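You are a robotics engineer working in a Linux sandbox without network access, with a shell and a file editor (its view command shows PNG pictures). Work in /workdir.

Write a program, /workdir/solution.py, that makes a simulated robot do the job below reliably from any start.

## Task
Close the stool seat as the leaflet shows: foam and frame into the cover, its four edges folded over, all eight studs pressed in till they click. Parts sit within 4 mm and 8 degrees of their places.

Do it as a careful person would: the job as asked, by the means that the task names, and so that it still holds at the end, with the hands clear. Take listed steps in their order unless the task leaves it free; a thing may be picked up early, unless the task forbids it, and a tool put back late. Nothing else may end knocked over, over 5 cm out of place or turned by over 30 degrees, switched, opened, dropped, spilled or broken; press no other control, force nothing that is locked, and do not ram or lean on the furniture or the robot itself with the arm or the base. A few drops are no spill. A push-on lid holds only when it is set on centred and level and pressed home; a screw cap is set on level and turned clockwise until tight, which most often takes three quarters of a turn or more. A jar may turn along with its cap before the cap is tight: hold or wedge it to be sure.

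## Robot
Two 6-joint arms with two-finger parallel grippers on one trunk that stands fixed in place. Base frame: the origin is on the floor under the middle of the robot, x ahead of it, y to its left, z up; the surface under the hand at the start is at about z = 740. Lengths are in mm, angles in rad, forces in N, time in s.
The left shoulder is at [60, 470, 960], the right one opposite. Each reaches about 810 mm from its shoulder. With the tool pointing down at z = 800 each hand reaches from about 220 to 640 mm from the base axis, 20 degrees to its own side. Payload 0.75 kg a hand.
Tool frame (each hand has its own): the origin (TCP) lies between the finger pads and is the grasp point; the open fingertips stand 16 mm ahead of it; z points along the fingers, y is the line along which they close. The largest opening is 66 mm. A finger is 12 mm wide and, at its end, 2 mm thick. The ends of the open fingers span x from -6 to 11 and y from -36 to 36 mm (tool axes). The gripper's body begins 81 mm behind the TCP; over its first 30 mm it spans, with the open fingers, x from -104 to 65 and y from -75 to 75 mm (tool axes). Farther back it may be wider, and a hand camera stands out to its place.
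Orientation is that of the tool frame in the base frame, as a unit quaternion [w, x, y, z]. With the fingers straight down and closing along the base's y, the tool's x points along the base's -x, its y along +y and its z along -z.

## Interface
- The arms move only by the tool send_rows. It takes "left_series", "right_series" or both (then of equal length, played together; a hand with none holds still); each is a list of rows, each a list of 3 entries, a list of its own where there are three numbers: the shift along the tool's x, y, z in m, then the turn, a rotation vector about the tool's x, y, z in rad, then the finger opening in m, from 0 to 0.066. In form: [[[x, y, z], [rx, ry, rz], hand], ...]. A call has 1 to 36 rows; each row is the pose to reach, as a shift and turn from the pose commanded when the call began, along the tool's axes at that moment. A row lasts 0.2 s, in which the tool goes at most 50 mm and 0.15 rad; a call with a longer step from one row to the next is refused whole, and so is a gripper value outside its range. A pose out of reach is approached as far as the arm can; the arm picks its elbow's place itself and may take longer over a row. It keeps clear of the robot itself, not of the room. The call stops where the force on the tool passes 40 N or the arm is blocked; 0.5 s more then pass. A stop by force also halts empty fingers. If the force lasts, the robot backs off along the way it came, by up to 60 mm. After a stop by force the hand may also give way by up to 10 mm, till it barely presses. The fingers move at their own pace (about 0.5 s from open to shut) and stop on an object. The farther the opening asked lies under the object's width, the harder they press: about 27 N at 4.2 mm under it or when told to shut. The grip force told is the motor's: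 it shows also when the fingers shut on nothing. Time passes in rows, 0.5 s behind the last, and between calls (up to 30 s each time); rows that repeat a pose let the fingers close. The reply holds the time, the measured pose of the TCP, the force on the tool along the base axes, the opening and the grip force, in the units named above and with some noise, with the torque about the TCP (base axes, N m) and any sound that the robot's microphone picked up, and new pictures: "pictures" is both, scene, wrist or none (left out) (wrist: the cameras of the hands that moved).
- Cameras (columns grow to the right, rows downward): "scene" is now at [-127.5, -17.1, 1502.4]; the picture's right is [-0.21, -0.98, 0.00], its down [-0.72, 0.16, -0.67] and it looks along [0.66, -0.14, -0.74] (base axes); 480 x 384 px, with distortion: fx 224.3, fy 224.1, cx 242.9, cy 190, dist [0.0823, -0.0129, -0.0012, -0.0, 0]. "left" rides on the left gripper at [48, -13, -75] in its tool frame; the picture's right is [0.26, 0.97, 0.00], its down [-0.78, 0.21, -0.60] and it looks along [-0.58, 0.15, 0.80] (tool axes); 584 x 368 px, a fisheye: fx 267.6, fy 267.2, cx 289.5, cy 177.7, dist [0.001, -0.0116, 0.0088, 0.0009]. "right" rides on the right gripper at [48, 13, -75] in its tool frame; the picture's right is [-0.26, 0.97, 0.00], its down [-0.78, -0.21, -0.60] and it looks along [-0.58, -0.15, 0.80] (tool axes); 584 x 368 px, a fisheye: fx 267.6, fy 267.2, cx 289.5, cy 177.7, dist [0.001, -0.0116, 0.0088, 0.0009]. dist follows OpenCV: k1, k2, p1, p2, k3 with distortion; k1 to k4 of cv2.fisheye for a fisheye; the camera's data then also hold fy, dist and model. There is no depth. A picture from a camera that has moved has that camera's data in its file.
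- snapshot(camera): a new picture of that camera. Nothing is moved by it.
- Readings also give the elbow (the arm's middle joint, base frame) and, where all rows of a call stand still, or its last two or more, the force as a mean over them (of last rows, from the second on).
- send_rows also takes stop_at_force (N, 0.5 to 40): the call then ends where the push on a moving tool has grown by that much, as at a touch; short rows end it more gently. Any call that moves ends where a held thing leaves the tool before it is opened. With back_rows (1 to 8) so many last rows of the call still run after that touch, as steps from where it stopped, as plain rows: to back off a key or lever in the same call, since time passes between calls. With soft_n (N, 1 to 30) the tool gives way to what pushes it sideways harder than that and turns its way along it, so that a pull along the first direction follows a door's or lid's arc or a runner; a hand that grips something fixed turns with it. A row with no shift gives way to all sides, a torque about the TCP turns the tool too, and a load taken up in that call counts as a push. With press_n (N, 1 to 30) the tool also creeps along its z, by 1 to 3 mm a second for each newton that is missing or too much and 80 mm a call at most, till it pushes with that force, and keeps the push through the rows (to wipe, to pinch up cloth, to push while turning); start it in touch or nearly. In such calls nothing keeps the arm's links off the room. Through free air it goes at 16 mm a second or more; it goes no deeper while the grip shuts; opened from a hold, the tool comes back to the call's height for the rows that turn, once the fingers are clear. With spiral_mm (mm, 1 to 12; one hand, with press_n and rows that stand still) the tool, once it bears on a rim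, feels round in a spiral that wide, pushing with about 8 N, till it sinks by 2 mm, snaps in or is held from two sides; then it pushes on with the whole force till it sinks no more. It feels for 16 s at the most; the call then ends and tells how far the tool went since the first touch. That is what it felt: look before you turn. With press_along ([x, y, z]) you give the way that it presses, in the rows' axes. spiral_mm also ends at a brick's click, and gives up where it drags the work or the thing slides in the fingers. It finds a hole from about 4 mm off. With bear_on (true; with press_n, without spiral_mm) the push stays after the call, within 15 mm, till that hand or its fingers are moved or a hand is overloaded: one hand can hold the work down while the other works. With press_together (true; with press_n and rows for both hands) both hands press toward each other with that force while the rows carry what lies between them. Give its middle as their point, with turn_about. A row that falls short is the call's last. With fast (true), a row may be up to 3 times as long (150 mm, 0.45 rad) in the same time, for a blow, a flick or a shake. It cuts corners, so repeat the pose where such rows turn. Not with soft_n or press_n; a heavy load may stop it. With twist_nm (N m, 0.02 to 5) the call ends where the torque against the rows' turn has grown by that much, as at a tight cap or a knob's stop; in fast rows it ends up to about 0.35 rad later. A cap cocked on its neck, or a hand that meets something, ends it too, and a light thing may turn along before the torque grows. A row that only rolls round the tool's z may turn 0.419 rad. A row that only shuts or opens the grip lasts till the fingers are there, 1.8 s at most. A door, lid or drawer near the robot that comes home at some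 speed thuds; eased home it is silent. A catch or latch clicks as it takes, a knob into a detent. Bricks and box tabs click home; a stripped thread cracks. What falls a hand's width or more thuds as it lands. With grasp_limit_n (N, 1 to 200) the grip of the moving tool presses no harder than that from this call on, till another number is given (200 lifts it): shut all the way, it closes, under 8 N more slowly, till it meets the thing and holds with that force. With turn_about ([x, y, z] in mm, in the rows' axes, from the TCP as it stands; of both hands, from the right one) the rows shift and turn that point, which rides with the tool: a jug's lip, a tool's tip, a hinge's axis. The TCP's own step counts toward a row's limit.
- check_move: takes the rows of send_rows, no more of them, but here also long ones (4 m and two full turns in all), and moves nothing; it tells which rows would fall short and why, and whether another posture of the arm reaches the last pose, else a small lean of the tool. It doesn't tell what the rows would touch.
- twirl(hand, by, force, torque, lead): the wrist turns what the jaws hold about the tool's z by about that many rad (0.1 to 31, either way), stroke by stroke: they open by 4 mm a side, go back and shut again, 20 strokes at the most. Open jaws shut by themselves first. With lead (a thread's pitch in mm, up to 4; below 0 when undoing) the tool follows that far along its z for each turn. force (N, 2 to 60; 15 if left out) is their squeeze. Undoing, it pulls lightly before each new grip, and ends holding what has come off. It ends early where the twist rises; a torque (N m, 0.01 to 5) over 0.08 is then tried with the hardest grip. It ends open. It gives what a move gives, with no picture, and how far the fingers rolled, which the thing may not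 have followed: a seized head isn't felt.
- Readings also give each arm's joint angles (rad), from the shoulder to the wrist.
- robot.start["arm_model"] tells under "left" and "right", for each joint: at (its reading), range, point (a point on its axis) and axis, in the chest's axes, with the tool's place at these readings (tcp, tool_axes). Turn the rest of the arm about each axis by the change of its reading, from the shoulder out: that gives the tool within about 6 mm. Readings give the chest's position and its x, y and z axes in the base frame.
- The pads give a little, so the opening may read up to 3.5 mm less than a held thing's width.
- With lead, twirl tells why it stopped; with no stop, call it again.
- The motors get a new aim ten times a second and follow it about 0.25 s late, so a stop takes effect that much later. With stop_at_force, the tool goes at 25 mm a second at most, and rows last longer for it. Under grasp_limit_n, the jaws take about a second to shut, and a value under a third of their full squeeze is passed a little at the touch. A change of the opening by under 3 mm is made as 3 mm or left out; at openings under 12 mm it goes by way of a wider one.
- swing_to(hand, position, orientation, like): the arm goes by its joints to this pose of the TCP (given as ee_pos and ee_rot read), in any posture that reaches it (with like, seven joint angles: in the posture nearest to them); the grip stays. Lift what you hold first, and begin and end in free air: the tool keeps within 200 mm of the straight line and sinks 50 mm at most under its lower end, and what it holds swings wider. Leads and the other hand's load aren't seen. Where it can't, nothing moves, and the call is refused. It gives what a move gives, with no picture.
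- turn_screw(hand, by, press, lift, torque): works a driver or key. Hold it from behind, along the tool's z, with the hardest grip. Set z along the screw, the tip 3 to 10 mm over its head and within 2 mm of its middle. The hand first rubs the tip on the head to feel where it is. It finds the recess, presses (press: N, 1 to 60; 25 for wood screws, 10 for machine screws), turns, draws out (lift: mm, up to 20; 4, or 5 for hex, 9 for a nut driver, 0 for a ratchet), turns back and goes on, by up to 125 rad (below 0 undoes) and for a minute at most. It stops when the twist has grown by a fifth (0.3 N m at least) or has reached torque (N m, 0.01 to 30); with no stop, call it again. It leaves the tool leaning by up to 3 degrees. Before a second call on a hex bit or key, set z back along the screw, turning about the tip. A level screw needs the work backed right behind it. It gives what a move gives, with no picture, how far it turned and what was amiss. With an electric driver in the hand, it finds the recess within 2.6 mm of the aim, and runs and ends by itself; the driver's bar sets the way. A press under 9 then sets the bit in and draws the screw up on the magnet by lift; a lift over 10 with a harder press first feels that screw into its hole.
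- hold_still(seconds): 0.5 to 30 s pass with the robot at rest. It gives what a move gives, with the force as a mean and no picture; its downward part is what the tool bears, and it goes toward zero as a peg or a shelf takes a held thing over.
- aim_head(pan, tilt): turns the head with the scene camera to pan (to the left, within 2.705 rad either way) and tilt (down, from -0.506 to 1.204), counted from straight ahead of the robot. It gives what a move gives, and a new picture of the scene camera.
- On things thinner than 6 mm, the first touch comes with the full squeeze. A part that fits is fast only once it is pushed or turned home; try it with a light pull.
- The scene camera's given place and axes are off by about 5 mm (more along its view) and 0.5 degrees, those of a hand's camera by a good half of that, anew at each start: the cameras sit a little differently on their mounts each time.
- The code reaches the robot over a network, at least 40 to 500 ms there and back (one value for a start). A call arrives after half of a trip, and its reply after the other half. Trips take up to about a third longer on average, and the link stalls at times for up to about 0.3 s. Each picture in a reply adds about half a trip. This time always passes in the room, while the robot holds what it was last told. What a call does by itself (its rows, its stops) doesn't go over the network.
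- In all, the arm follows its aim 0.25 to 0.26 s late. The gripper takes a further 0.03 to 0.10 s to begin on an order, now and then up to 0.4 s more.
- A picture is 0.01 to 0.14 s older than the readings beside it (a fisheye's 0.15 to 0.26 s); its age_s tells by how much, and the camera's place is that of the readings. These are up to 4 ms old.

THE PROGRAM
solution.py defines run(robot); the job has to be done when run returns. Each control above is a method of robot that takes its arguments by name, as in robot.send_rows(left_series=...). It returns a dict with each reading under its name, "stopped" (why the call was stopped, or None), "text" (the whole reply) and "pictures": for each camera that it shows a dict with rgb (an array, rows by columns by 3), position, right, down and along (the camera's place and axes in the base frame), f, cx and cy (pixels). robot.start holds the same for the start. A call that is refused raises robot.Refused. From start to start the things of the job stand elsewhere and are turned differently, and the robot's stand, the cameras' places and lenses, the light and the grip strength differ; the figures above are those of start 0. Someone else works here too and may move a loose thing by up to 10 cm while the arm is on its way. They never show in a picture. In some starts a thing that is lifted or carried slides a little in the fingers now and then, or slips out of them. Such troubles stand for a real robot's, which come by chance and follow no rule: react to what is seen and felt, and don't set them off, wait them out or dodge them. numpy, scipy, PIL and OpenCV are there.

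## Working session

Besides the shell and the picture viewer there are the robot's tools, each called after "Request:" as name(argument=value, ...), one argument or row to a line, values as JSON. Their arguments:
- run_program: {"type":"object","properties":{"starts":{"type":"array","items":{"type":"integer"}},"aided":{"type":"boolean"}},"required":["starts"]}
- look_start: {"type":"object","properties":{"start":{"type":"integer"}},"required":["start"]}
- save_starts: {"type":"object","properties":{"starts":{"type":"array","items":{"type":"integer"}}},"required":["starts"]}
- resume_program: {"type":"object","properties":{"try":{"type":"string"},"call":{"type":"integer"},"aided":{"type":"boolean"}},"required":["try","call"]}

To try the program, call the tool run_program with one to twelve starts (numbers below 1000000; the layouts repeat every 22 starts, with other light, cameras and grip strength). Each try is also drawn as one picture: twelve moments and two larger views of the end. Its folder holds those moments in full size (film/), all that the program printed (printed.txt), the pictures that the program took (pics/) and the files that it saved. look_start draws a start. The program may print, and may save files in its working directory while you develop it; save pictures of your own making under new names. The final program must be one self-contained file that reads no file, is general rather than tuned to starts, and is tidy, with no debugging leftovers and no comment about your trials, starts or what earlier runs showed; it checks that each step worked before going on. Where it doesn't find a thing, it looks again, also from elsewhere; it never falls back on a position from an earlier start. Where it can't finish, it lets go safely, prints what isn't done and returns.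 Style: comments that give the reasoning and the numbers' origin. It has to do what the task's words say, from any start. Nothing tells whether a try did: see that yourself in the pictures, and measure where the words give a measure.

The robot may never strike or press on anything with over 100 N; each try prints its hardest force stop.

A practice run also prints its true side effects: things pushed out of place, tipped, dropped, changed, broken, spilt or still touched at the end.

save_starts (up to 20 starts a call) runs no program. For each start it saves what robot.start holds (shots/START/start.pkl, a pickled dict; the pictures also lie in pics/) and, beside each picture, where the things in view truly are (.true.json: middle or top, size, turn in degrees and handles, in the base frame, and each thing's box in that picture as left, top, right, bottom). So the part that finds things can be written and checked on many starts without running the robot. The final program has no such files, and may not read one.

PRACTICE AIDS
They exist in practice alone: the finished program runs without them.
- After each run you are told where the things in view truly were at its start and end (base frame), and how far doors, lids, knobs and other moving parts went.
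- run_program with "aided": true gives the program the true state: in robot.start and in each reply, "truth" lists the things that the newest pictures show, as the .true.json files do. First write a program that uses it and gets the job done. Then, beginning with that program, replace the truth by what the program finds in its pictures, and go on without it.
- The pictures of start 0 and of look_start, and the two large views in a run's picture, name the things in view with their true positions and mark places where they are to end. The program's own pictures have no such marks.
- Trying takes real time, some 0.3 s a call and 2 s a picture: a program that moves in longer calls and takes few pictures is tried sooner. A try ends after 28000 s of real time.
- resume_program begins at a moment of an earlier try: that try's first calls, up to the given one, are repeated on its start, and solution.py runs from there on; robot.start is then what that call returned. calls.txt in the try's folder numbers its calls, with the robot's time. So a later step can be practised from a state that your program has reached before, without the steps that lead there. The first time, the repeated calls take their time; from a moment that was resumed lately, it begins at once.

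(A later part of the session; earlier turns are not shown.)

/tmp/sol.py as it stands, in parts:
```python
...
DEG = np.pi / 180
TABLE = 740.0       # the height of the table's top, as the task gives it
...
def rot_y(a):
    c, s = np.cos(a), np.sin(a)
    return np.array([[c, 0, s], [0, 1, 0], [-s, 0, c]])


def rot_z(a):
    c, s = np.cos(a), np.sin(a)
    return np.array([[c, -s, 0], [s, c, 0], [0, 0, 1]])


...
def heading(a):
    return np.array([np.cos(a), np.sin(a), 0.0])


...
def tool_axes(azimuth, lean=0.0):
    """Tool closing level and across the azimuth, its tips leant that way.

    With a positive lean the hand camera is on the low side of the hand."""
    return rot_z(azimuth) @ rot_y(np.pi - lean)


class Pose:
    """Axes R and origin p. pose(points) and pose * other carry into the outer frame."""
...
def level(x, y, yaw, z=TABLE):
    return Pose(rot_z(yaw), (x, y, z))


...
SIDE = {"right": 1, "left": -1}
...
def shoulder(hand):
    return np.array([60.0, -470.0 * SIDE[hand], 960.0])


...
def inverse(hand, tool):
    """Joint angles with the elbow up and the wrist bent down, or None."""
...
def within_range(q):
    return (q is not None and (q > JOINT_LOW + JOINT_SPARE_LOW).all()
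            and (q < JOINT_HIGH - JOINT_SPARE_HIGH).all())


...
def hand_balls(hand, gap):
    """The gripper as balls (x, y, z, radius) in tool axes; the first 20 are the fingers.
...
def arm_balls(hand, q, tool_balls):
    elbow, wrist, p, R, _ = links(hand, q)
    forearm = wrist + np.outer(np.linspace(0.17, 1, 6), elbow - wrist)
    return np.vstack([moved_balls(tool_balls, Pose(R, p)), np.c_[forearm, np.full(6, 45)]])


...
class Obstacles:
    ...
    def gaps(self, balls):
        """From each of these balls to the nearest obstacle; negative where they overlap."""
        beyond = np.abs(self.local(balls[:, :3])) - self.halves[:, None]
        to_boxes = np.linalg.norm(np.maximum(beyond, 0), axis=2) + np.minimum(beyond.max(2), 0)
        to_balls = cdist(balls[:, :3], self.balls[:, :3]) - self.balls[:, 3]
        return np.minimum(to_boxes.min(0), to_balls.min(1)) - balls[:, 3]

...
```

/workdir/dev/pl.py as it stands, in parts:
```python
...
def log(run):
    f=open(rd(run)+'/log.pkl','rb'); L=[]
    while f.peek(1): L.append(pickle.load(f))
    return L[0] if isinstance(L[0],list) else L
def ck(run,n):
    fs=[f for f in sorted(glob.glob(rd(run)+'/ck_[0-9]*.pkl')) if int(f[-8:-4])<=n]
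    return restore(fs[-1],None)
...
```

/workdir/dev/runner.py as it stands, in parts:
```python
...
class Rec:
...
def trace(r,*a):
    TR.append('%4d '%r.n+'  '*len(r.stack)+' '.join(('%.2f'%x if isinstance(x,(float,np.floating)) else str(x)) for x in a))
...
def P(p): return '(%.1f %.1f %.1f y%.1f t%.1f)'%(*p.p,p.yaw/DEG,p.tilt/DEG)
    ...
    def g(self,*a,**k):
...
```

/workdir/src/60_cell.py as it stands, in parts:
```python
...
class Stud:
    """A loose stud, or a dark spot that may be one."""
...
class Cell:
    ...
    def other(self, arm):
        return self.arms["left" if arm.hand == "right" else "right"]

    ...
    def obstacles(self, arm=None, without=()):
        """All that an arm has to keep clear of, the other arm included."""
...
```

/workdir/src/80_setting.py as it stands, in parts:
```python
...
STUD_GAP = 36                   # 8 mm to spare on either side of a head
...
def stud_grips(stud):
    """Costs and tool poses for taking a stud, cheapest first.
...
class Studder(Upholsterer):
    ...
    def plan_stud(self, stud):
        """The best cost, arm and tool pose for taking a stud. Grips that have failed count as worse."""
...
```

View /workdir/view/a.png

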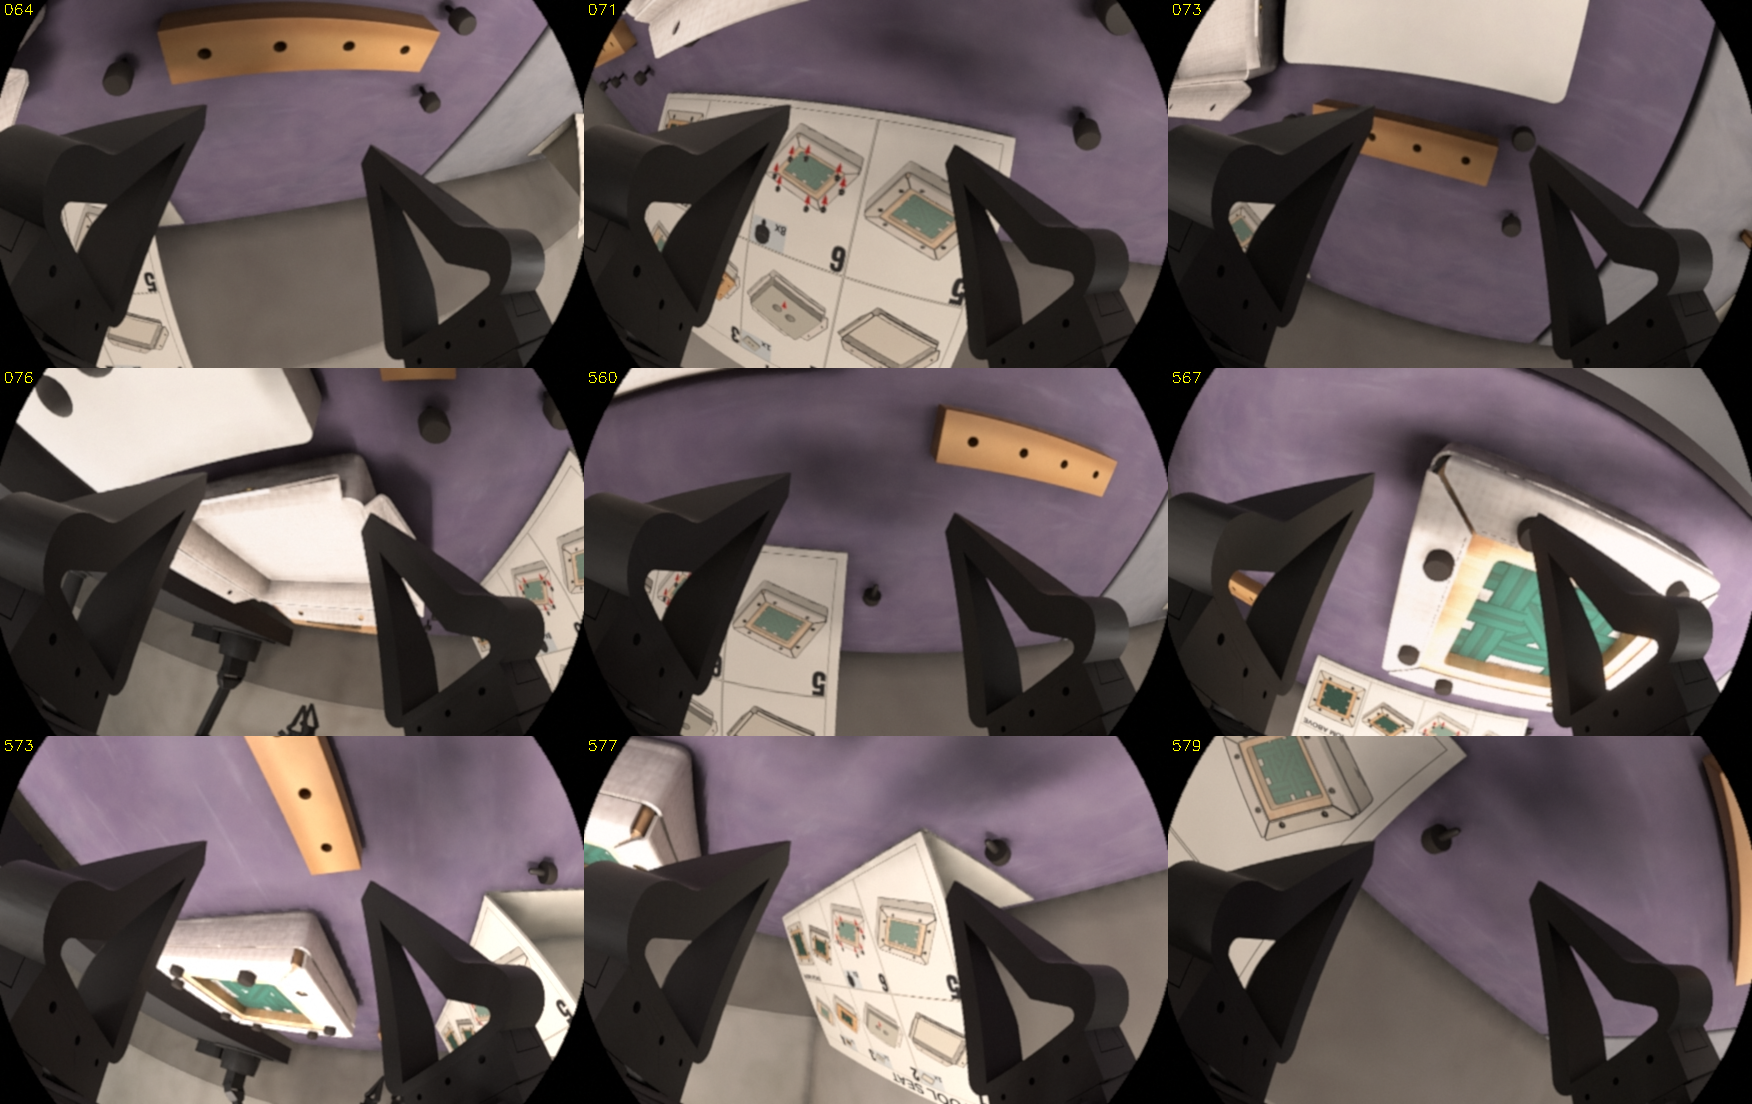

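```bash
cd /workdir/dev; cat > t_far.py <<'E'
from pl import *
c=ck('068_start84',400)
print({k:P(v) for k,v in c.things.items()}, c.wall)
L=log('068_start84'); print([ (t['name'],t['centre'],t['yaw']) for e in L[:30] for t in e['reply'].get('truth') or [] if t['name']=='leaflet'][:1])
for a in c.arms.values():
    a.holds=None; a.read=inverse(a.hand,Pose(tool_axes(0), [330, -440 * SIDE[a.hand], 1010]))
c.things['leaflet']=level(686,-62,-2*DEG); c.tried=[]; c.sought=[]
def lying(x,y,yaw,tilt=90,h=10): return Stud(Pose(rot_z(yaw*DEG)@rot_y(tilt*DEG),[x,y,TABLE+h]),True,16)
if __name__=='__main__':
  for yaw in range(-60,61,15):
    s=lying(724,180,yaw); c.studs=[s]; r=c.plan_stud(s)
    arm=c.arms['left']; n=0; reach=0; best_=None
    around, balls = c.obstacles(arm, (s, c.other(arm))), hand_balls(arm.hand, STUD_GAP)
    for cost,tool in stud_grips(s.pose):
        q=inverse('left',tool)
        if q is not None:
            n+=1
            if within_range(q):
                reach+=1; g=around.gaps(arm_balls('left',q,balls)); m=min(g[:20].min(),g[20:].min()-8)
                if best_ is None or m>best_[0]: best_=(round(m,1),int(g.argmin()),np.round(q,2),round(np.arccos(-tool.R[2,2])/DEG))
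    print(yaw,r[0],n,reach,best_)
E
python3 t_far.py
```

```text
{'cover': '(369.7 -14.5 741.1 y88.9 t0.1)', 'leaflet': '(637.5 -105.1 739.9 y-5.4 t0.0)', 'block left': '(542.0 301.3 739.7 y89.9 t0.1)', 'block right': '(539.7 -359.8 741.2 y89.5 t0.2)'} -618.0
[('leaflet', [735.0, -114.0, 873.0], -95.0)]
-60 18.46132394218315 20 2 (np.float64(7.8), 1, array([ 0.38,  1.15,  0.89,  0.45,  0.26, -0.53]), 50)
-45 15.461323942183148 30 4 (np.float64(7.8), 11, array([ 0.38,  1.15,  0.89,  0.45,  0.26, -0.53]), 50)
-30 12.461323942183148 36 4 (np.float64(7.8), 1, array([ 0.38,  1.15,  0.89,  0.45,  0.26, -0.53]), 50)
-15 11.780517055774128 34 4 (np.float64(7.8), 1, array([ 0.38,  1.15,  0.89,  0.45,  0.26, -0.53]), 50)
0 14.780517055774128 26 4 (np.float64(7.8), 1, array([ 0.38,  1.15,  0.89,  0.45,  0.26, -0.53]), 50)
15 17.780517055774126 18 2 (np.float64(4.9), 14, array([ 0.45,  1.16,  0.88, -0.55,  0.28,  0.66]), 50)
30 inf 18 0 None
45 17.61049884394911 22 4 (np.float64(5.9), 12, array([ 0.38,  1.14,  0.9 ,  0.59,  0.28, -0.7 ]), 50)
60 18.45680500035051 28 8 (np.float64(4.0), 14, array([ 0.39,  1.15,  0.9 ,  0.42,  0.25, -0.49]), 50)
```

```bash
cd /workdir; python3 - <<'E'
import json,glob,cv2,numpy as np
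ims=[]
for n in ('279_left','313_left','426_left','435_left','437_left','440_left'):
    im=cv2.imread(f'runs/069_start21/pics/{n}.png'); cv2.putText(im,n,(3,14),0,.5,(0,255,255)); ims.append(im)
sc=[]
for n in ('062','141','214','227','432','553'):
    im=cv2.imread(f'runs/069_start21/pics/{n}_scene.png')[130:220,140:260]; im=cv2.resize(im,(292,219),interpolation=cv2.INTER_CUBIC); cv2.putText(im,n,(3,14),0,.5,(0,255,255)); sc.append(im)
cv2.imwrite('view/a.png',np.vstack([np.hstack(ims[i:i+3]) for i in (0,3)]+[np.hstack(sc)]))
E
```

```text
(no output)
```

View /workdir/view/a.png

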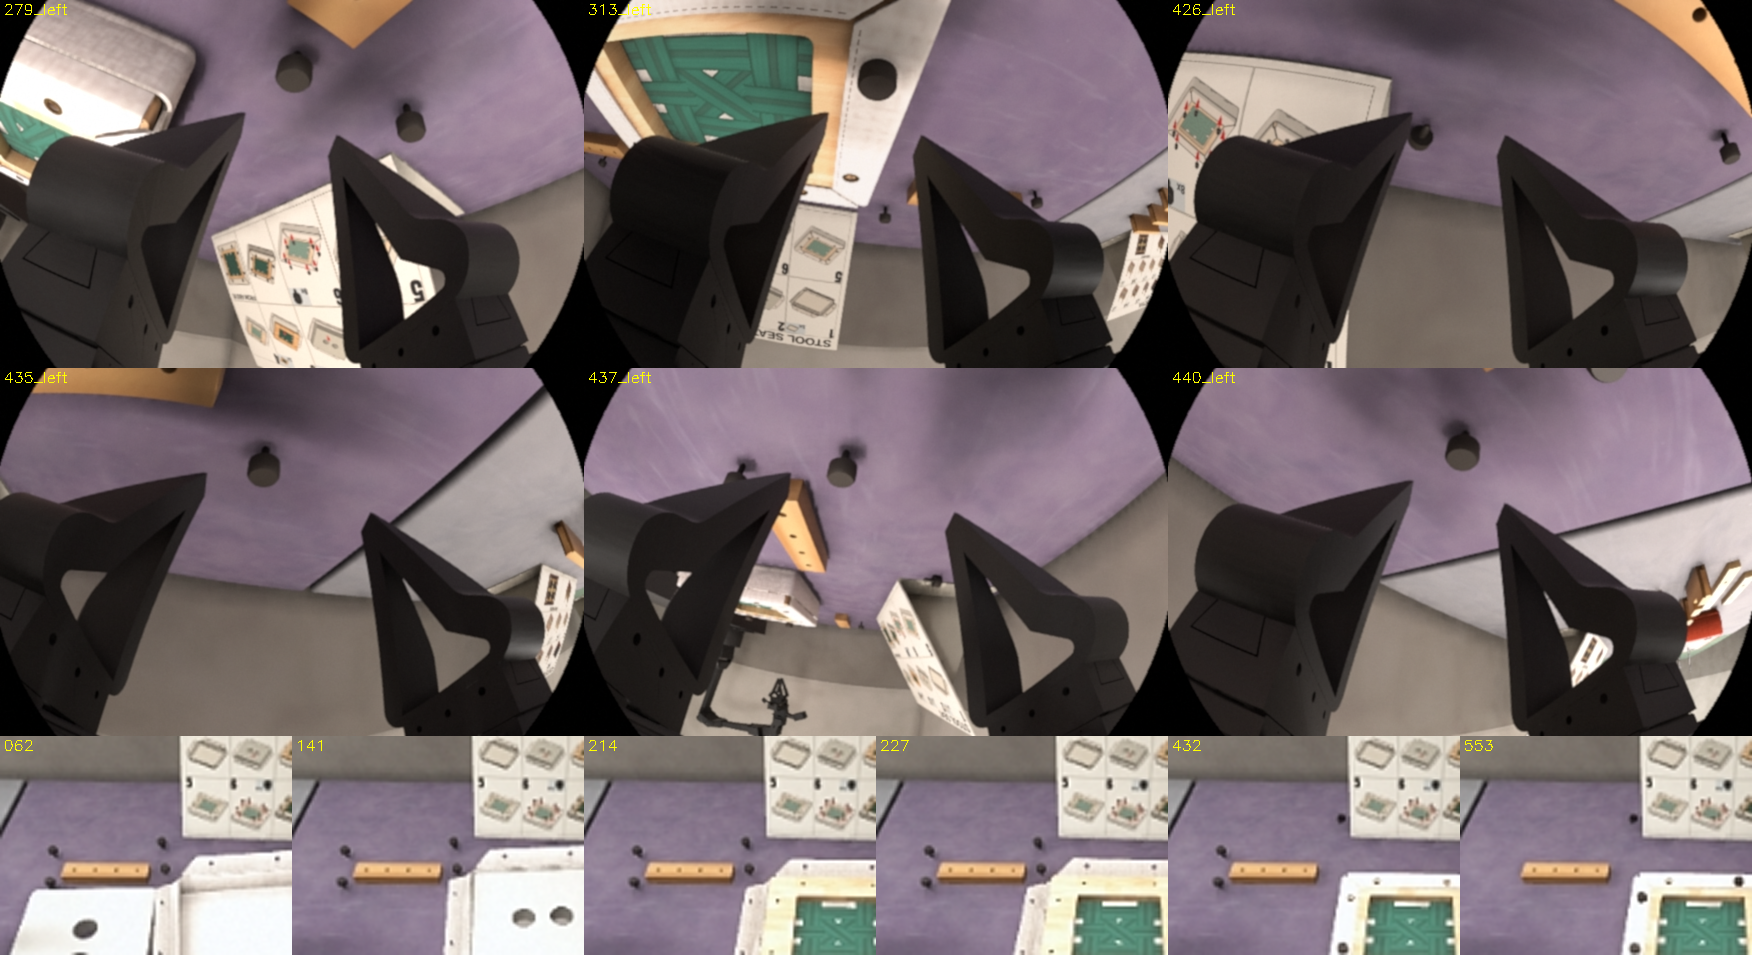

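```bash
cd /workdir/dev; python3 - <<'E'
import glob,re,numpy as np
out={}
for f in glob.glob('/workdir/runs/0[4-6]*/trace.txt'):
    for l in open(f):
        if 'see_stud ->' in l:
            for m in re.finditer(r'T\((-?\d+) (-?\d+) (\d+) t(\d+)\)',l):
                x,y,z,t=map(int,m.groups()); r=np.hypot(x-60,abs(y)-470)
                if r>660: out[(f.split('/')[3],x//12,y//12,t//30)]=(round(r),x,y,t)
print('lying',sorted([(v,k[0]) for k,v in out.items() if v[3]>30],reverse=True)[:25])
print('upright',sorted({v for k,v in out.items() if v[3]<=30},reverse=True)[:14])
E
cat > t_far2.py <<'E'
from t_far import *
import time
def cover(stud_at,label,leaf):
    c.things.pop('leaflet',None)
    if leaf: c.things['leaflet']=level(663.5,-61,-2*DEG)
    print(label)
    for r in (690,705,715,725,732,738,744):
        row=''
        for yaw in range(-180,180,10):
            s=stud_at(*(shoulder('left')+r*heading(-23.6*DEG))[:2],yaw); c.studs=[s]
            k=c.plan_stud(s)[0]; row+='.' if k==np.inf else 'S' if k<8 else 'x'
        print(r,row)
t=time.time()
cover(lying,'lying free',0); cover(lying,'lying leaflet',1); cover(lambda x,y,yaw:lying(x,y,yaw,0,21),'upright free',0)
print(time.time()-t)
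E
python3 t_far2.py
```

```text
lying [((694, 637, -84, 90), '065_start63'), ((677, 716, 302, 63), '061_start39'), ((673, 571, 32, 119), '068_start82'), ((670, 580, 48, 120), '067_start72'), ((668, 565, 33, 90), '058_start16'), ((666, 598, -77, 90), '068_start81'), ((664, 573, 49, 90), '064_start50')]
upright [(734, 786, -364, 0), (729, 774, -322, 0), (724, 778, -376, 0), (720, 610, 6, 0), (718, 641, 48, 0), (715, 637, -47, 0), (713, 730, 227, 0), (711, 601, 9, 0), (708, 749, -305, 0), (708, 730, 242, 0), (707, 745, 297, 0), (703, 749, -329, 0), (703, 726, 245, 0), (698, 728, 268, 0)]
{'cover': '(369.7 -14.5 741.1 y88.9 t0.1)', 'leaflet': '(637.5 -105.1 739.9 y-5.4 t0.0)', 'block left': '(542.0 301.3 739.7 y89.9 t0.1)', 'block right': '(539.7 -359.8 741.2 y89.5 t0.2)'} -618.0
[('leaflet', [735.0, -114.0, 873.0], -95.0)]
lying free
690 SxxxxxxxxxxxxxxxxxxxxxxxxxxxxxxSSSxS
705 xxxxxxxxxxxxxxxxxxxxxxxxxxxxxxxxxSxx
715 xxxxxxxxxxxxxxxxxxxxxxxxxxxxxxxxxxxx
725 xxx.x.xxxxxxxxxxxxxxx.xxxxxx.xxxxxxx
732 ........xx...x..x.....x.x......x..x.
738 ....................................
744 ....................................
lying leaflet
690 SxxxxxxxxxxxxxxxxxxxxxxxxxxxxxxSSSxS
705 xxxxxxxxxxxxxxxxxxxxxxxxxxxxxxxxxSxx
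715 xxx.xxxxxxxxxxxxxxxxxxxxxx...xxxxxxx
725 xx..x.xxxx.xxxxxxxxx..xxxx...xxxxxxx
732 .............x..x.....x........x..x.
738 ....................................
744 ....................................
upright free
690 SSSSSSSSSSSSSSSSSSSSSSSSSSSSSSSSSSSS
705 SSSSSSSSSSSSSSSSSSSSSSSSSSSSSSSSSSSS
715 SSSSSSSSSSSSSSSSSSSSSSSSSSSSSSSSSSSS
725 SSSSSSSSSSSSSSSSSSSSSSSSSSSSSSSSSSSS
732 SSSSSSSSSSSSSSSSSSSSSSSSSSSSSSSSSSSS
738 ....................................
744 ....................................
31.68985104560852
```

```bash
cd /workdir && ls && wc -l src/*.py solution.py && cmp solution.py dev/solution_069.py && echo same
```

```text
dev
pics
runs
shots
solution.py
src
start0
view
   244 src/10_geometry.py
   152 src/20_edges.py
    81 src/25_shapes.py
    99 src/27_studs.py
   120 src/30_map.py
    96 src/40_room.py
   210 src/50_arm.py
   542 src/60_cell.py
   378 src/70_parts.py
   439 src/80_setting.py
   105 src/90_job.py
  2466 solution.py
  4932 total
same
```

```bash
cd /workdir && cat src/80_setting.py
```

```text
# ---------------------------------------------------------------- the studs

STUD_GAP = 36                   # 8 mm to spare on either side of a head
LEANS = range(-35, 56, 5)       # beyond these, the gripper's body or its camera meets the table
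# Held at these leans a stud goes in with the camera seeing both its pin and the eyelet.
SETTING_LEANS = 15 * DEG, 58 * DEG
RAISED = 5.0                    # how much higher a stud stands while the frame is held up beside it
# Where the pin is tried (along the view, aside): its cone finds the hole from 1.8 mm off, and
# the picture tells distance worst. Glare makes the dark stud look smaller, so 1 mm too far off.
MISSES = ((1, 0), (-0.8, 0), (2.8, 0), (-2.6, 0), (1, 1.8), (1, -1.8))


def setting_lean(held):
    """The lean at which the tool has the stud it holds upright."""
    return np.arctan2(-held.R[0, 2], -held.R[2, 2])


def settable(held):
    return abs(held.R[1, 2]) < 0.2 and SETTING_LEANS[0] - 0.01 < setting_lean(held) < SETTING_LEANS[1]


def stand_off(tool):
    """From where a hand looks at a stud before it goes for it."""
    return tool.back(40) + 25 * UP


def stud_grips(stud):
    """Costs and tool poses for taking a stud, cheapest first.

    It is taken by the sides of its head. One that lies awkwardly can also be taken
    askew, or end to end (28 mm), but only to be laid down again."""
    axis, grips = stud.R[:, 2], []
    lying = abs(axis[2]) < 0.9
    skews = [0, 15, -15, 30, -30] + [90, 78, -78] * bool(abs(axis[2]) < 0.2) if lying else range(0, 180, 10)
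    for skew, way, lean, up in itertools.product(skews, (0, np.pi), LEANS, (1.2, 3.5)):
        middle = stud.p - 7 * axis * (lying and abs(skew) > 45)
        tool = pinned(tool_axes(bearing(axis) * lying + way + skew * DEG, lean * DEG), PINCH, middle + up * UP)
        held = ~tool * stud
        if settable(held):
            cost = ((setting_lean(held) / DEG - 30) / 20) ** 2
        else:       # it has to be laid down and taken anew, so its head should come off the table
            cost = 8 + abs(lean - 25) / 60 + (min(abs(skew), 35) / 5 if lying
                                              else max(abs(setting_lean(held)) / DEG - 130, 0) / 4)
        grips.append((cost + up / 4, tool))
    return sorted(grips, key=lambda grip: grip[0])


class Studder(Upholsterer):
    """Sets the studs into their holes and presses them home."""

    # ------------------------------------------------------------ taking a stud

    def view_cost(self, arm, tool, stud, obstacles):
        """How badly the hand's camera would show a stud: partly hidden, or merging with another."""
        eye = tool(self.map.seat(arm.hand).p)
        points = stud.pose.p + 12 * np.c_[RING, np.zeros(12)]
        merging = any(off_ray(other.pose.p, eye, stud.pose.p) < 21 for other in self.studs if other is not stud)
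        return 8 * obstacles.hide(eye, points).mean() + 3 * merging

    def plan_stud(self, stud):
        """The best cost, arm and tool pose for taking a stud. Grips that have failed count as worse."""
        choice = np.inf, None, None
        for arm in self.arms.values():
            if np.linalg.norm(stud.pose.p - shoulder(arm.hand)) > 830:
                continue
            around, balls = self.obstacles(arm, (stud, self.other(arm))), hand_balls(arm.hand, STUD_GAP)
            for cost, tool in stud_grips(stud.pose):
                if cost >= choice[0]:
                    break
                cost += self.cost(arm, [tool, tool.back(25), stand_off(tool)], balls, around, 8, 0)
                if cost < choice[0]:
                    cost += self.view_cost(arm, stand_off(tool), stud, around)
                    cost += 2 * sum(max(1 - tool.apart(old, 40) / 45, 0) for old in self.tried)
                if cost < choice[0]:
                    choice = cost, arm, tool
        return choice

    def make_room(self, stud):
        """Draws the seat off a stud that lies too close to it for any grip."""
        cover = self.things["cover"]
        for y in (0, 60, -60, 130, -130, 200, -200):
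            self.things["cover"] = goal = level(PLATE + HINGE[1] + 30, y, 90 * DEG)
            arm = self.plan_stud(stud)[1]
            self.things["cover"] = cover
            if arm and np.linalg.norm(self.room_toward(goal.p)) > 15:
                return self.draw_cover(goal.p)

    def rake(self, stud):
        """Pushes a stud out of a tight place. The shut fingers wedge in behind it, 6 mm over the floor."""
        arm, spot = self.nearest(stud), np.r_[stud.pose.p[:2], self.floor(stud.pose.p[None])[0] + 6]
        around, balls = self.obstacles(arm, (stud, self.other(arm))), hand_balls(arm.hand, 0)
        ring = np.vstack([np.c_[radius * RING, np.zeros((12, 2))] for radius in (15, 25, 35)])
        taken = ring[around.gaps(ring + np.r_[spot, 0]) < 0, :3]
        away, options = bearing(unit(shoulder(arm.hand) - spot) - unit(taken).sum(0)), []
        for turn, azimuth, lean, tip, behind in self.random.uniform([-1, -np.pi, -0.5, -0.5, 4],
                                                                    [1, np.pi, 0.7, 0.5, 16], (3000, 5)):
            way = heading(away + turn)
            tool = pinned(tool_axes(azimuth, lean) @ rot(tip * OUT), TIP, spot - behind * way)
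            tools = [tool + 50 * UP, tool, tool + (behind + 20) * way]
            options.append((self.cost(arm, tools, balls, around, 6, 0) + 2 * turn**2 - behind / 2, tools))
        (above, behind, ahead), = best(options, "a stud is cornered")
        self.make_way(arm, above)
        arm.grip(0)
        self.travel(arm, above)
        arm.reach(above.toward(behind, 0.55), 6)
        arm.go(behind, ahead, pace=3, free=False)
        arm.go(ahead + 50 * UP, pace=8, free=False)
        stud.pose += ahead.p - behind.p
        stud.sure, stud.pin = False, 0

    def nearest(self, stud):
        return self.arms["left" if stud.pose.p[1] > 0 else "right"]

    def choose_stud(self):
        """The plain ones come first, which clears the way to the others; those that have failed last."""
        self.studs = [stud for stud in self.studs if stud.sure or self.failures(stud) < 2]
        if not self.studs:
            self.sweep(1, 14)
        if not self.studs:
            raise Trouble("no loose stud is to be seen")
        return min(self.studs, key=lambda s: (self.failures(s), not s.sure, self.plan_stud(s)[0] // 3, s.pose.p[0]))

    def see_stud(self, arm, stud, within):
        """Takes a stud's pose from a new picture. It may have been moved, or have been a shadow."""
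        pic = arm.look()
        if stud.aboard:
            self.sight(pic, "cover")
        seen = [s for s in self.note_studs(pic, 240) if s.sure]
        again = min(seen, key=lambda s: np.linalg.norm(s.pose.p - stud.pose.p), default=None)
        if again is None or np.linalg.norm(again.pose.p - stud.pose.p) > within:
            self.studs = [s for s in self.studs if s is not stud]
            raise Trouble("a stud is not where it was")
        return again

    def study(self, stud):
        """Looks at a stud from near, from one side after another, until its pin has shown."""
        arm, sides = self.nearest(stud), []
        for _ in range(3):
            hiding, seat, options = self.obstacles(arm, (stud,)), self.map.seat(arm.hand), []
            for tool in self.views(arm, stud.pose.p, (150, 200), 500, (10, 50), 20):
                side = unit(tool(seat.p) - stud.pose.p)
                options.append((abs(side[2] - 0.7) + max([side @ s for s in sides], default=0)
                                + self.view_cost(arm, tool, stud, hiding) / 2, tool, side))
            tool, side = best(options, "no place to look at a stud from")
            sides.append(side)
            arm.grip(66)
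            self.travel(arm, tool)
            stud = self.see_stud(arm, stud, 20)
            if stud.pin >= 8 or stud.pose.tilt > 170 * DEG and len(sides) > 1:
                break
        return stud

    def take_stud(self):
        """Takes a stud by its head, which is 20 mm across, seeing it anew at each stage of the approach."""
        stud = self.choose_stud()
        self.sought.append(stud.pose.p)
        known = stud.pin >= 8 or stud.sure and stud.pose.tilt < 30 * DEG
        if not known or self.failures(stud) > 1 or self.plan_stud(stud)[0] == np.inf:
            stud = self.study(stud)
        for _ in range(2):
            if self.plan_stud(stud)[0] == np.inf and not stud.aboard:
                self.make_room(stud)
            cost, arm, tool = self.plan_stud(stud)
            if cost == np.inf or self.failures(stud) > 5:
                self.rake(stud)
                raise Trouble("no grip took a stud where it lay")
            self.tried.append(tool)
            self.make_way(arm, tool)
            arm.grip(STUD_GAP)
            self.travel(arm, stand_off(tool))
            before, stud = stud.pose, self.see_stud(arm, stud, 20)
            if stud.pose.R[:, 2] @ before.R[:, 2] > np.cos(12 * DEG):
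                break
        # Seen from the hand that is to take it, its neighbours are known to a millimetre too.
        shift = stud.pose.p - before.p
        balls, around = hand_balls(arm.hand, STUD_GAP), self.obstacles(arm, (stud,))
        if self.cost(arm, [tool + shift], balls, around, 5, -1.5) == np.inf:
            raise Trouble("a stud is harder to get at than it seemed")
        arm.reach((tool + shift).back(25), 8, within=3)
        stud = self.see_stud(arm, stud, 6)
        tool += stud.pose.p - before.p
        arm.go(tool.back(8), pace=4)
        arm.settle(tool, 1, PINCH)
        if not 16 < arm.grip(0) < (21.5 if settable(~tool * stud.pose) else 30):
            raise Trouble("the fingers missed a stud's head")
        self.studs.remove(stud)
        self.tried.pop()
        self.sought.pop()
        arm.carry("stud", stud.pose)
        arm.go(tool + 25 * UP, tool.back(30) + 60 * UP, pace=10)
        return arm

    def see_held(self, arm):
        """Finds the stud in the fingers, which let it turn and slide but not move across them.

        Against the dark base plate it hardly shows; then what was seen before holds.
        Gives the picture, with the stud masked, and whether it showed."""
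        pic = arm.look(2)
        tool, lean, fits = arm.pose, setting_lean(arm.held), []
        for turn in 0, 15, -15, 30, -30:
            # The stud's own axes are laid so that its y is the line along which the fingers close.
            guess = Pose(rot_y(np.pi + lean + turn * DEG), arm.held.p * [1, 0, 1])
            fits.append(fit_stud(pic, tool * guess, [2, 1.5, 2], [2, 8, 0.01], 3))
            if fits[-1].share > 0.9 and fits[-1].count > 20:
                break
        fit = max(fits, key=lambda fit: fit.score)
        if fit.share > 0.78 and fit.score > 14:
            # Its distance scatters by 1 mm, so that is averaged unless it has slid.
            before = tool(arm.held.p)
            share = 0.5 * (off_ray(before, pic.camera.p, fit.pose.p) < 0.8)
            arm.held = ~tool * (fit.pose + share * (before - fit.pose.p))
        arm.mask(pic, 4)
        for shape in STUD_HEAD, STUD_PIN:
            uv = np.round(pic.project((tool * arm.held)(shape))).astype(np.int32)
            cv2.fillConvexPoly(pic.free, cv2.convexHull(uv), 0)
            cv2.polylines(pic.free, [cv2.convexHull(uv)], True, 0, 5)
        return pic, fit.score > 10

    def lay_down(self, arm):
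        """Lays a stud on free table, with its head towards the arm, from where it can be taken well."""
        options = []
        around = [self.obstacles(arm, (self.other(arm), *skip)) for skip in ((), ("table",))]
        balls, lean_held = hand_balls(arm.hand, STUD_GAP), setting_lean(arm.held) / DEG
        # The lean that leaves it most nearly on its side.
        lean = min(LEANS, key=lambda lean: abs(abs(wrap(lean_held - lean, 360)) - 85) + abs(lean) / 10)
        for place in grid(range(320, 521, 40), -SIDE[arm.hand] * np.arange(220, 390, 40), [TABLE + 12.5]):
            room = around[1].gaps(np.r_[place, 0][None])[0]
            for azimuth in np.arange(12) * 30 * DEG if room > 40 else ():
                tool = pinned(tool_axes(azimuth, lean * DEG), arm.held.p, place)
                axis = (tool * arm.held).R[:, 2]
                again = pinned(tool_axes(bearing(axis), LEANS[0] * DEG), PINCH, place - UP)
                options.append((self.cost(arm, [tool, tool + 70 * UP, again, stand_off(again)], balls, around[0], 8, 0)
                                + 40 / room, tool))
        tool, = best(options, "no place to lay a stud down")
        self.travel(arm, tool + 50 * UP)
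        arm.reach(tool + 12 * UP, 8)
        arm.go(tool, pace=3, free=False)
        stud = Stud(arm.pose * arm.held, False)
        self.studs.append(stud)
        arm.grip(STUD_GAP)
        arm.go(tool.back(25) + 10 * UP, tool.back(50) + 40 * UP, pace=8)
        return stud

    # ------------------------------------------------------------ setting it

    def plan_setting(self, arm):
        """A free hole, and the tool's azimuth there.

        First come those on the arm's own side, and of them those by the base plate, which leaves
        least choice. A hole that has given trouble is left for later, and then tried from another side."""
        obstacles, balls, options = self.obstacles(arm, (self.other(arm),)), hand_balls(arm.hand, STUD_GAP), []
        for k, turn in itertools.product(set(range(8)) - self.filled, range(-90, 91, 10)):
            place = self.eyelet(k).p - self.depth(arm) * UP
            azimuth = bearing(place - shoulder(arm.hand)) + turn * DEG
            tool = pinned(self.upright(arm, azimuth), arm.held(PIN_TIP), place)
            options.append((self.cost(arm, [tool, tool + 60 * UP], balls, obstacles, 8, -1)
                            + abs(turn) / 100 + place[1] * SIDE[arm.hand] / 30 + place[0] / 60
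                            + self.settings[k] * self.random.uniform(2, 4), k, azimuth))
        return best(options, "no free hole is within the %s arm's reach" % arm.hand)

    def depth(self, arm):
        """How far the pin can go in before the fingertips or the head come down on the cover."""
        fingers = moved_balls(hand_balls(arm.hand, STUD_GAP)[:20], ~arm.held)
        return min((fingers[:, 2] - fingers[:, 3]).min() - PIN_TIP[2] - 0.5, 13.5)

    def upright(self, arm, azimuth):
        """The tool's axes with which the stud it holds is upright."""
        R = tool_axes(azimuth, setting_lean(arm.held))
        return rot(np.cross(R @ arm.held.R[:, 2], UP)) @ R

    def see_eyelet(self, arm, k):
        """Where the pin has to go: the frame's hole, as far as the eyelet over it allows."""
        pic, _ = self.see_held(arm)
        fit = self.fit_eyelet(pic, k)
        if not fit:
            self.note_studs(pic, 200)       # one may be in it, or lie on it
            if self.settings[k] > 1:
                self.park(arm)
                self.smooth(self.other(arm), next(j for j in range(4) if k in EDGE_HOLES[j]))
            raise Trouble("an eyelet does not show")
        offset = self.things["cover"].R @ ((self.frame_seat(HOLES[k]) - HOLES[k]) * [1, 1, 0])
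        return fit.pose.p + offset * min(1, 2 / (np.linalg.norm(offset) + 1e-9))

    def lower(self, arm, hole):
        """Creeps the pin's tip down a line through a hole. Tells whether it went in.

        A pin that meets the frame, 4 mm under the eyelet, pushes that into the foam, at about
        1.2 N a millimetre. That shows by steps that come out short, and by the force's rise;
        friction alone accounts for up to 4 mm and 3 N."""
        tip, short, forces = arm.held(PIN_TIP), 0.0, []
        self.dbg = []
        for height in np.r_[6, 4, 2.5, 1, -0.5, -2, np.linspace(-3.5, -self.depth(arm), 6)]:
            now = arm.pose(tip)
            place = np.r_[now[:2] + 0.8 * (hole - now)[:2], np.clip(hole[2] + height, now[2] - 3, now[2] - 0.5)]
            arm.creep(tip, place)
            short += (arm.pose(tip) - place)[2] * (height < -4)
            forces.append(arm.force[2])
            self.dbg.append(np.r_[arm.pose(tip) - hole, short, arm.force[2]])
            if short + 0.7 * (forces[-1] - np.median(forces[:7])) > 7:
                return False
        return np.linalg.norm((arm.pose(tip) - hole)[:2]) < 3

    def set_stud(self):
        """Brings a stud to a free hole and lets it go in there, or lays it down for a better grip."""
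        if len(self.filled) == len(HOLES):      # the one that was missed has shown up in its hole
            return
        arm = self.holder("stud") or self.take_stud()
        arm.attempts += 1
        if abs(arm.held.R[1, 2]) < 0.2 and not self.see_held(arm)[1] and settable(arm.held) and arm.attempts < 4:
            raise Trouble("the stud does not show in the fingers")
        if not settable(arm.held) or arm.attempts > 3:
            return self.study(self.lay_down(arm))
        try:
            k, azimuth = self.plan_setting(arm)
        except Trouble:
            self.draw_cover(NEAR)
            k, azimuth = self.plan_setting(arm)
        self.settings[k] += 1

        def over(height):
            """The tool's pose with the pin's tip that high over the eyelet."""
            return pinned(self.upright(arm, azimuth), arm.held(PIN_TIP), eyelet + height * UP)

        eyelet = self.eyelet(k).p
        self.make_way(arm, over(35))
        # From no flatter than this, the bright seat is behind the stud.
        steep = pinned(tool_axes(azimuth, min(setting_lean(arm.held), 32 * DEG)), arm.held(PIN_TIP), eyelet + 35 * UP)
        self.travel(arm, steep if within_range(inverse(arm.hand, steep)) else over(35))
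        eyelet = self.see_eyelet(arm, k)
        arm.go(over(30))
        for miss in MISSES:
            arm.go(over(14), pace=6)
            arm.reach(over(8), 4, within=2.5, point=arm.held(PIN_TIP))
            eyelet = self.see_eyelet(arm, k)
            if self.lower(arm, eyelet + rot_z(azimuth) @ [*miss, 0]):
                break
            arm.go(arm.pose + 18 * UP, pace=4, free=False)
        else:
            raise Trouble("a stud does not go into its hole")
        arm.grip(STUD_GAP)
        self.filled.add(k)
        arm.go(arm.pose.back(12) + 4 * UP, arm.pose.back(25) + 20 * UP, pace=6, free=False)
        self.see_seated(arm, k)

    def see_seated(self, arm, k, raised=0.0):
        """Checks that hole k has its stud, and gives that one's pose. If not, it is to be looked for there."""
        pic = arm.look()
        fit = self.fit_seated(pic, k, raised, 11)       # a press can have shifted the seat
        if not fit:
            self.filled.discard(k)
            self.note_studs(pic)
            missing = Stud(self.socket(k), False)
            if k not in self.filled and not missing.among(self.studs):
                self.studs.append(missing)
            raise Trouble("a stud is not in its hole")
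        return fit.pose

    # ------------------------------------------------------------ pressing

    def plan_press(self, k):
        """The arm that presses stud k with its axes, and how the other one holds the frame meanwhile.

        The foam gives under a press before the stud does. Held beside the stud, the
        frame stays up; once the long rails are fast, the cover holds it."""
        cover, top = self.things["cover"], self.socket(k)(7 * UP)
        presser = self.arms["left" if top[1] > cover.p[1] else "right"]
        holder, sx, sy = self.other(presser), *np.sign(HOLES[k][:2])
        obstacles, balls = self.obstacles(presser, ("studs", holder)), hand_balls(presser.hand, 0)
        if k < 4:
            ways = [tool_axes(cover.yaw + (sx > 0) * np.pi + turn * DEG, lean * DEG)
                    for lean in (35, 42, 49) for turn in (0, 15, -15, 30, -30)]
        else:
            ways = [tool_axes(bearing(top - shoulder(presser.hand)), lean * DEG) for lean in range(0, 41, 10)]
        R, = best([(self.cost(presser, [pinned(R, TIP, top + z * UP) for z in (-3, 35)], balls, obstacles, 5, 0)
                    + 0.2 * i, R) for i, R in enumerate(ways)], "a stud is out of reach")
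        if k >= 4:
            return presser, R, None
        obstacles, balls = self.obstacles(holder, ("cover", "studs", presser)), hand_balls(holder.hand, 66)
        hooks = [pinned(tool_axes((sx < 0) * np.pi, lean * DEG) @ rot_z(np.pi), TIP, [55 * sx, 99 * sy, 55])
                 for lean in (30, 36, 42)]
        hook, = best([(self.cost(holder, [cover * hook + z * UP for z in (-5, 45)], balls, obstacles, 5)
                       + 0.5 * i, hook) for i, hook in enumerate(hooks)], "the frame's rail is out of reach")
        return presser, R, hook

    def clamp(self, arm, hook, k):
        """Shuts the fingers on the frame's rail beside stud k, from the window and from outside.

        The edge cannot bend below level, so the frame is raised a little against it."""
        arm.grip(66)
        self.travel(arm, self.things["cover"] * hook + 45 * UP)
        self.things["cover"] += (self.see_seated(arm, k).p - self.socket(k).p) * [1, 1, 0]
        tool = self.things["cover"] * hook
        arm.reach(tool + 22 * UP, 6, within=2)
        arm.go(tool, pace=4)
        if not 46 < arm.grip(0) < 58:
            raise Trouble("the fingers missed the frame's rail")
        arm.heave(2.5)

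    def snaps(self):
        return sum(arm.snaps for arm in self.arms.values())

    def fastened(self):
        return self.snaps() - sum(arm.pops for arm in self.arms.values())

    def press_stud(self, k):
        """Presses stud k until it is heard to snap, or harder than that takes."""
        presser, R, hook = self.plan_press(k)
        holder = self.other(presser)
        if hook:
            self.park(presser)
            self.clamp(holder, hook, k)
        else:
            self.make_way(presser, self.socket(k))
        presser.grip(0)
        self.travel(presser, pinned(R, TIP, self.socket(k)(42 * UP)))
        stud = self.see_seated(presser, k, RAISED if hook else 0)
        if hook and stud.p[2] < self.socket(k).p[2] + RAISED:       # the frame has only tipped in the fingers
            holder.heave(2)
            stud = self.see_seated(presser, k, RAISED + 2)
        self.things["cover"] += (stud.p - self.socket(k).p) * [1, 1, 0]
        tool, before = pinned(R, TIP, stud(7 * UP)), self.snaps()
        presser.go(tool + 20 * UP, tool + 9 * UP, pace=6)
        presser.settle(tool + 5 * UP)
        presser.go(tool + -3 * UP, pace=4, free=False)
        for _ in range(8):      # they snap at 14 to 19 N
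            if self.snaps() > before or presser.force[2] > 24:
                break
            presser.push(-4 * UP)
        if hook and self.snaps() == before:     # with the head down on the level edge, the frame has to come up
            holder.heave(2)
        if self.snaps() > before:
            self.clicked.add(k)
        presser.go(tool + 22 * UP, tool.back(30) + 40 * UP, pace=8, free=False)
        if hook:
            self.park(presser)
            holder.grip(66)
            holder.go(holder.pose + 45 * UP, pace=8, free=False)
```

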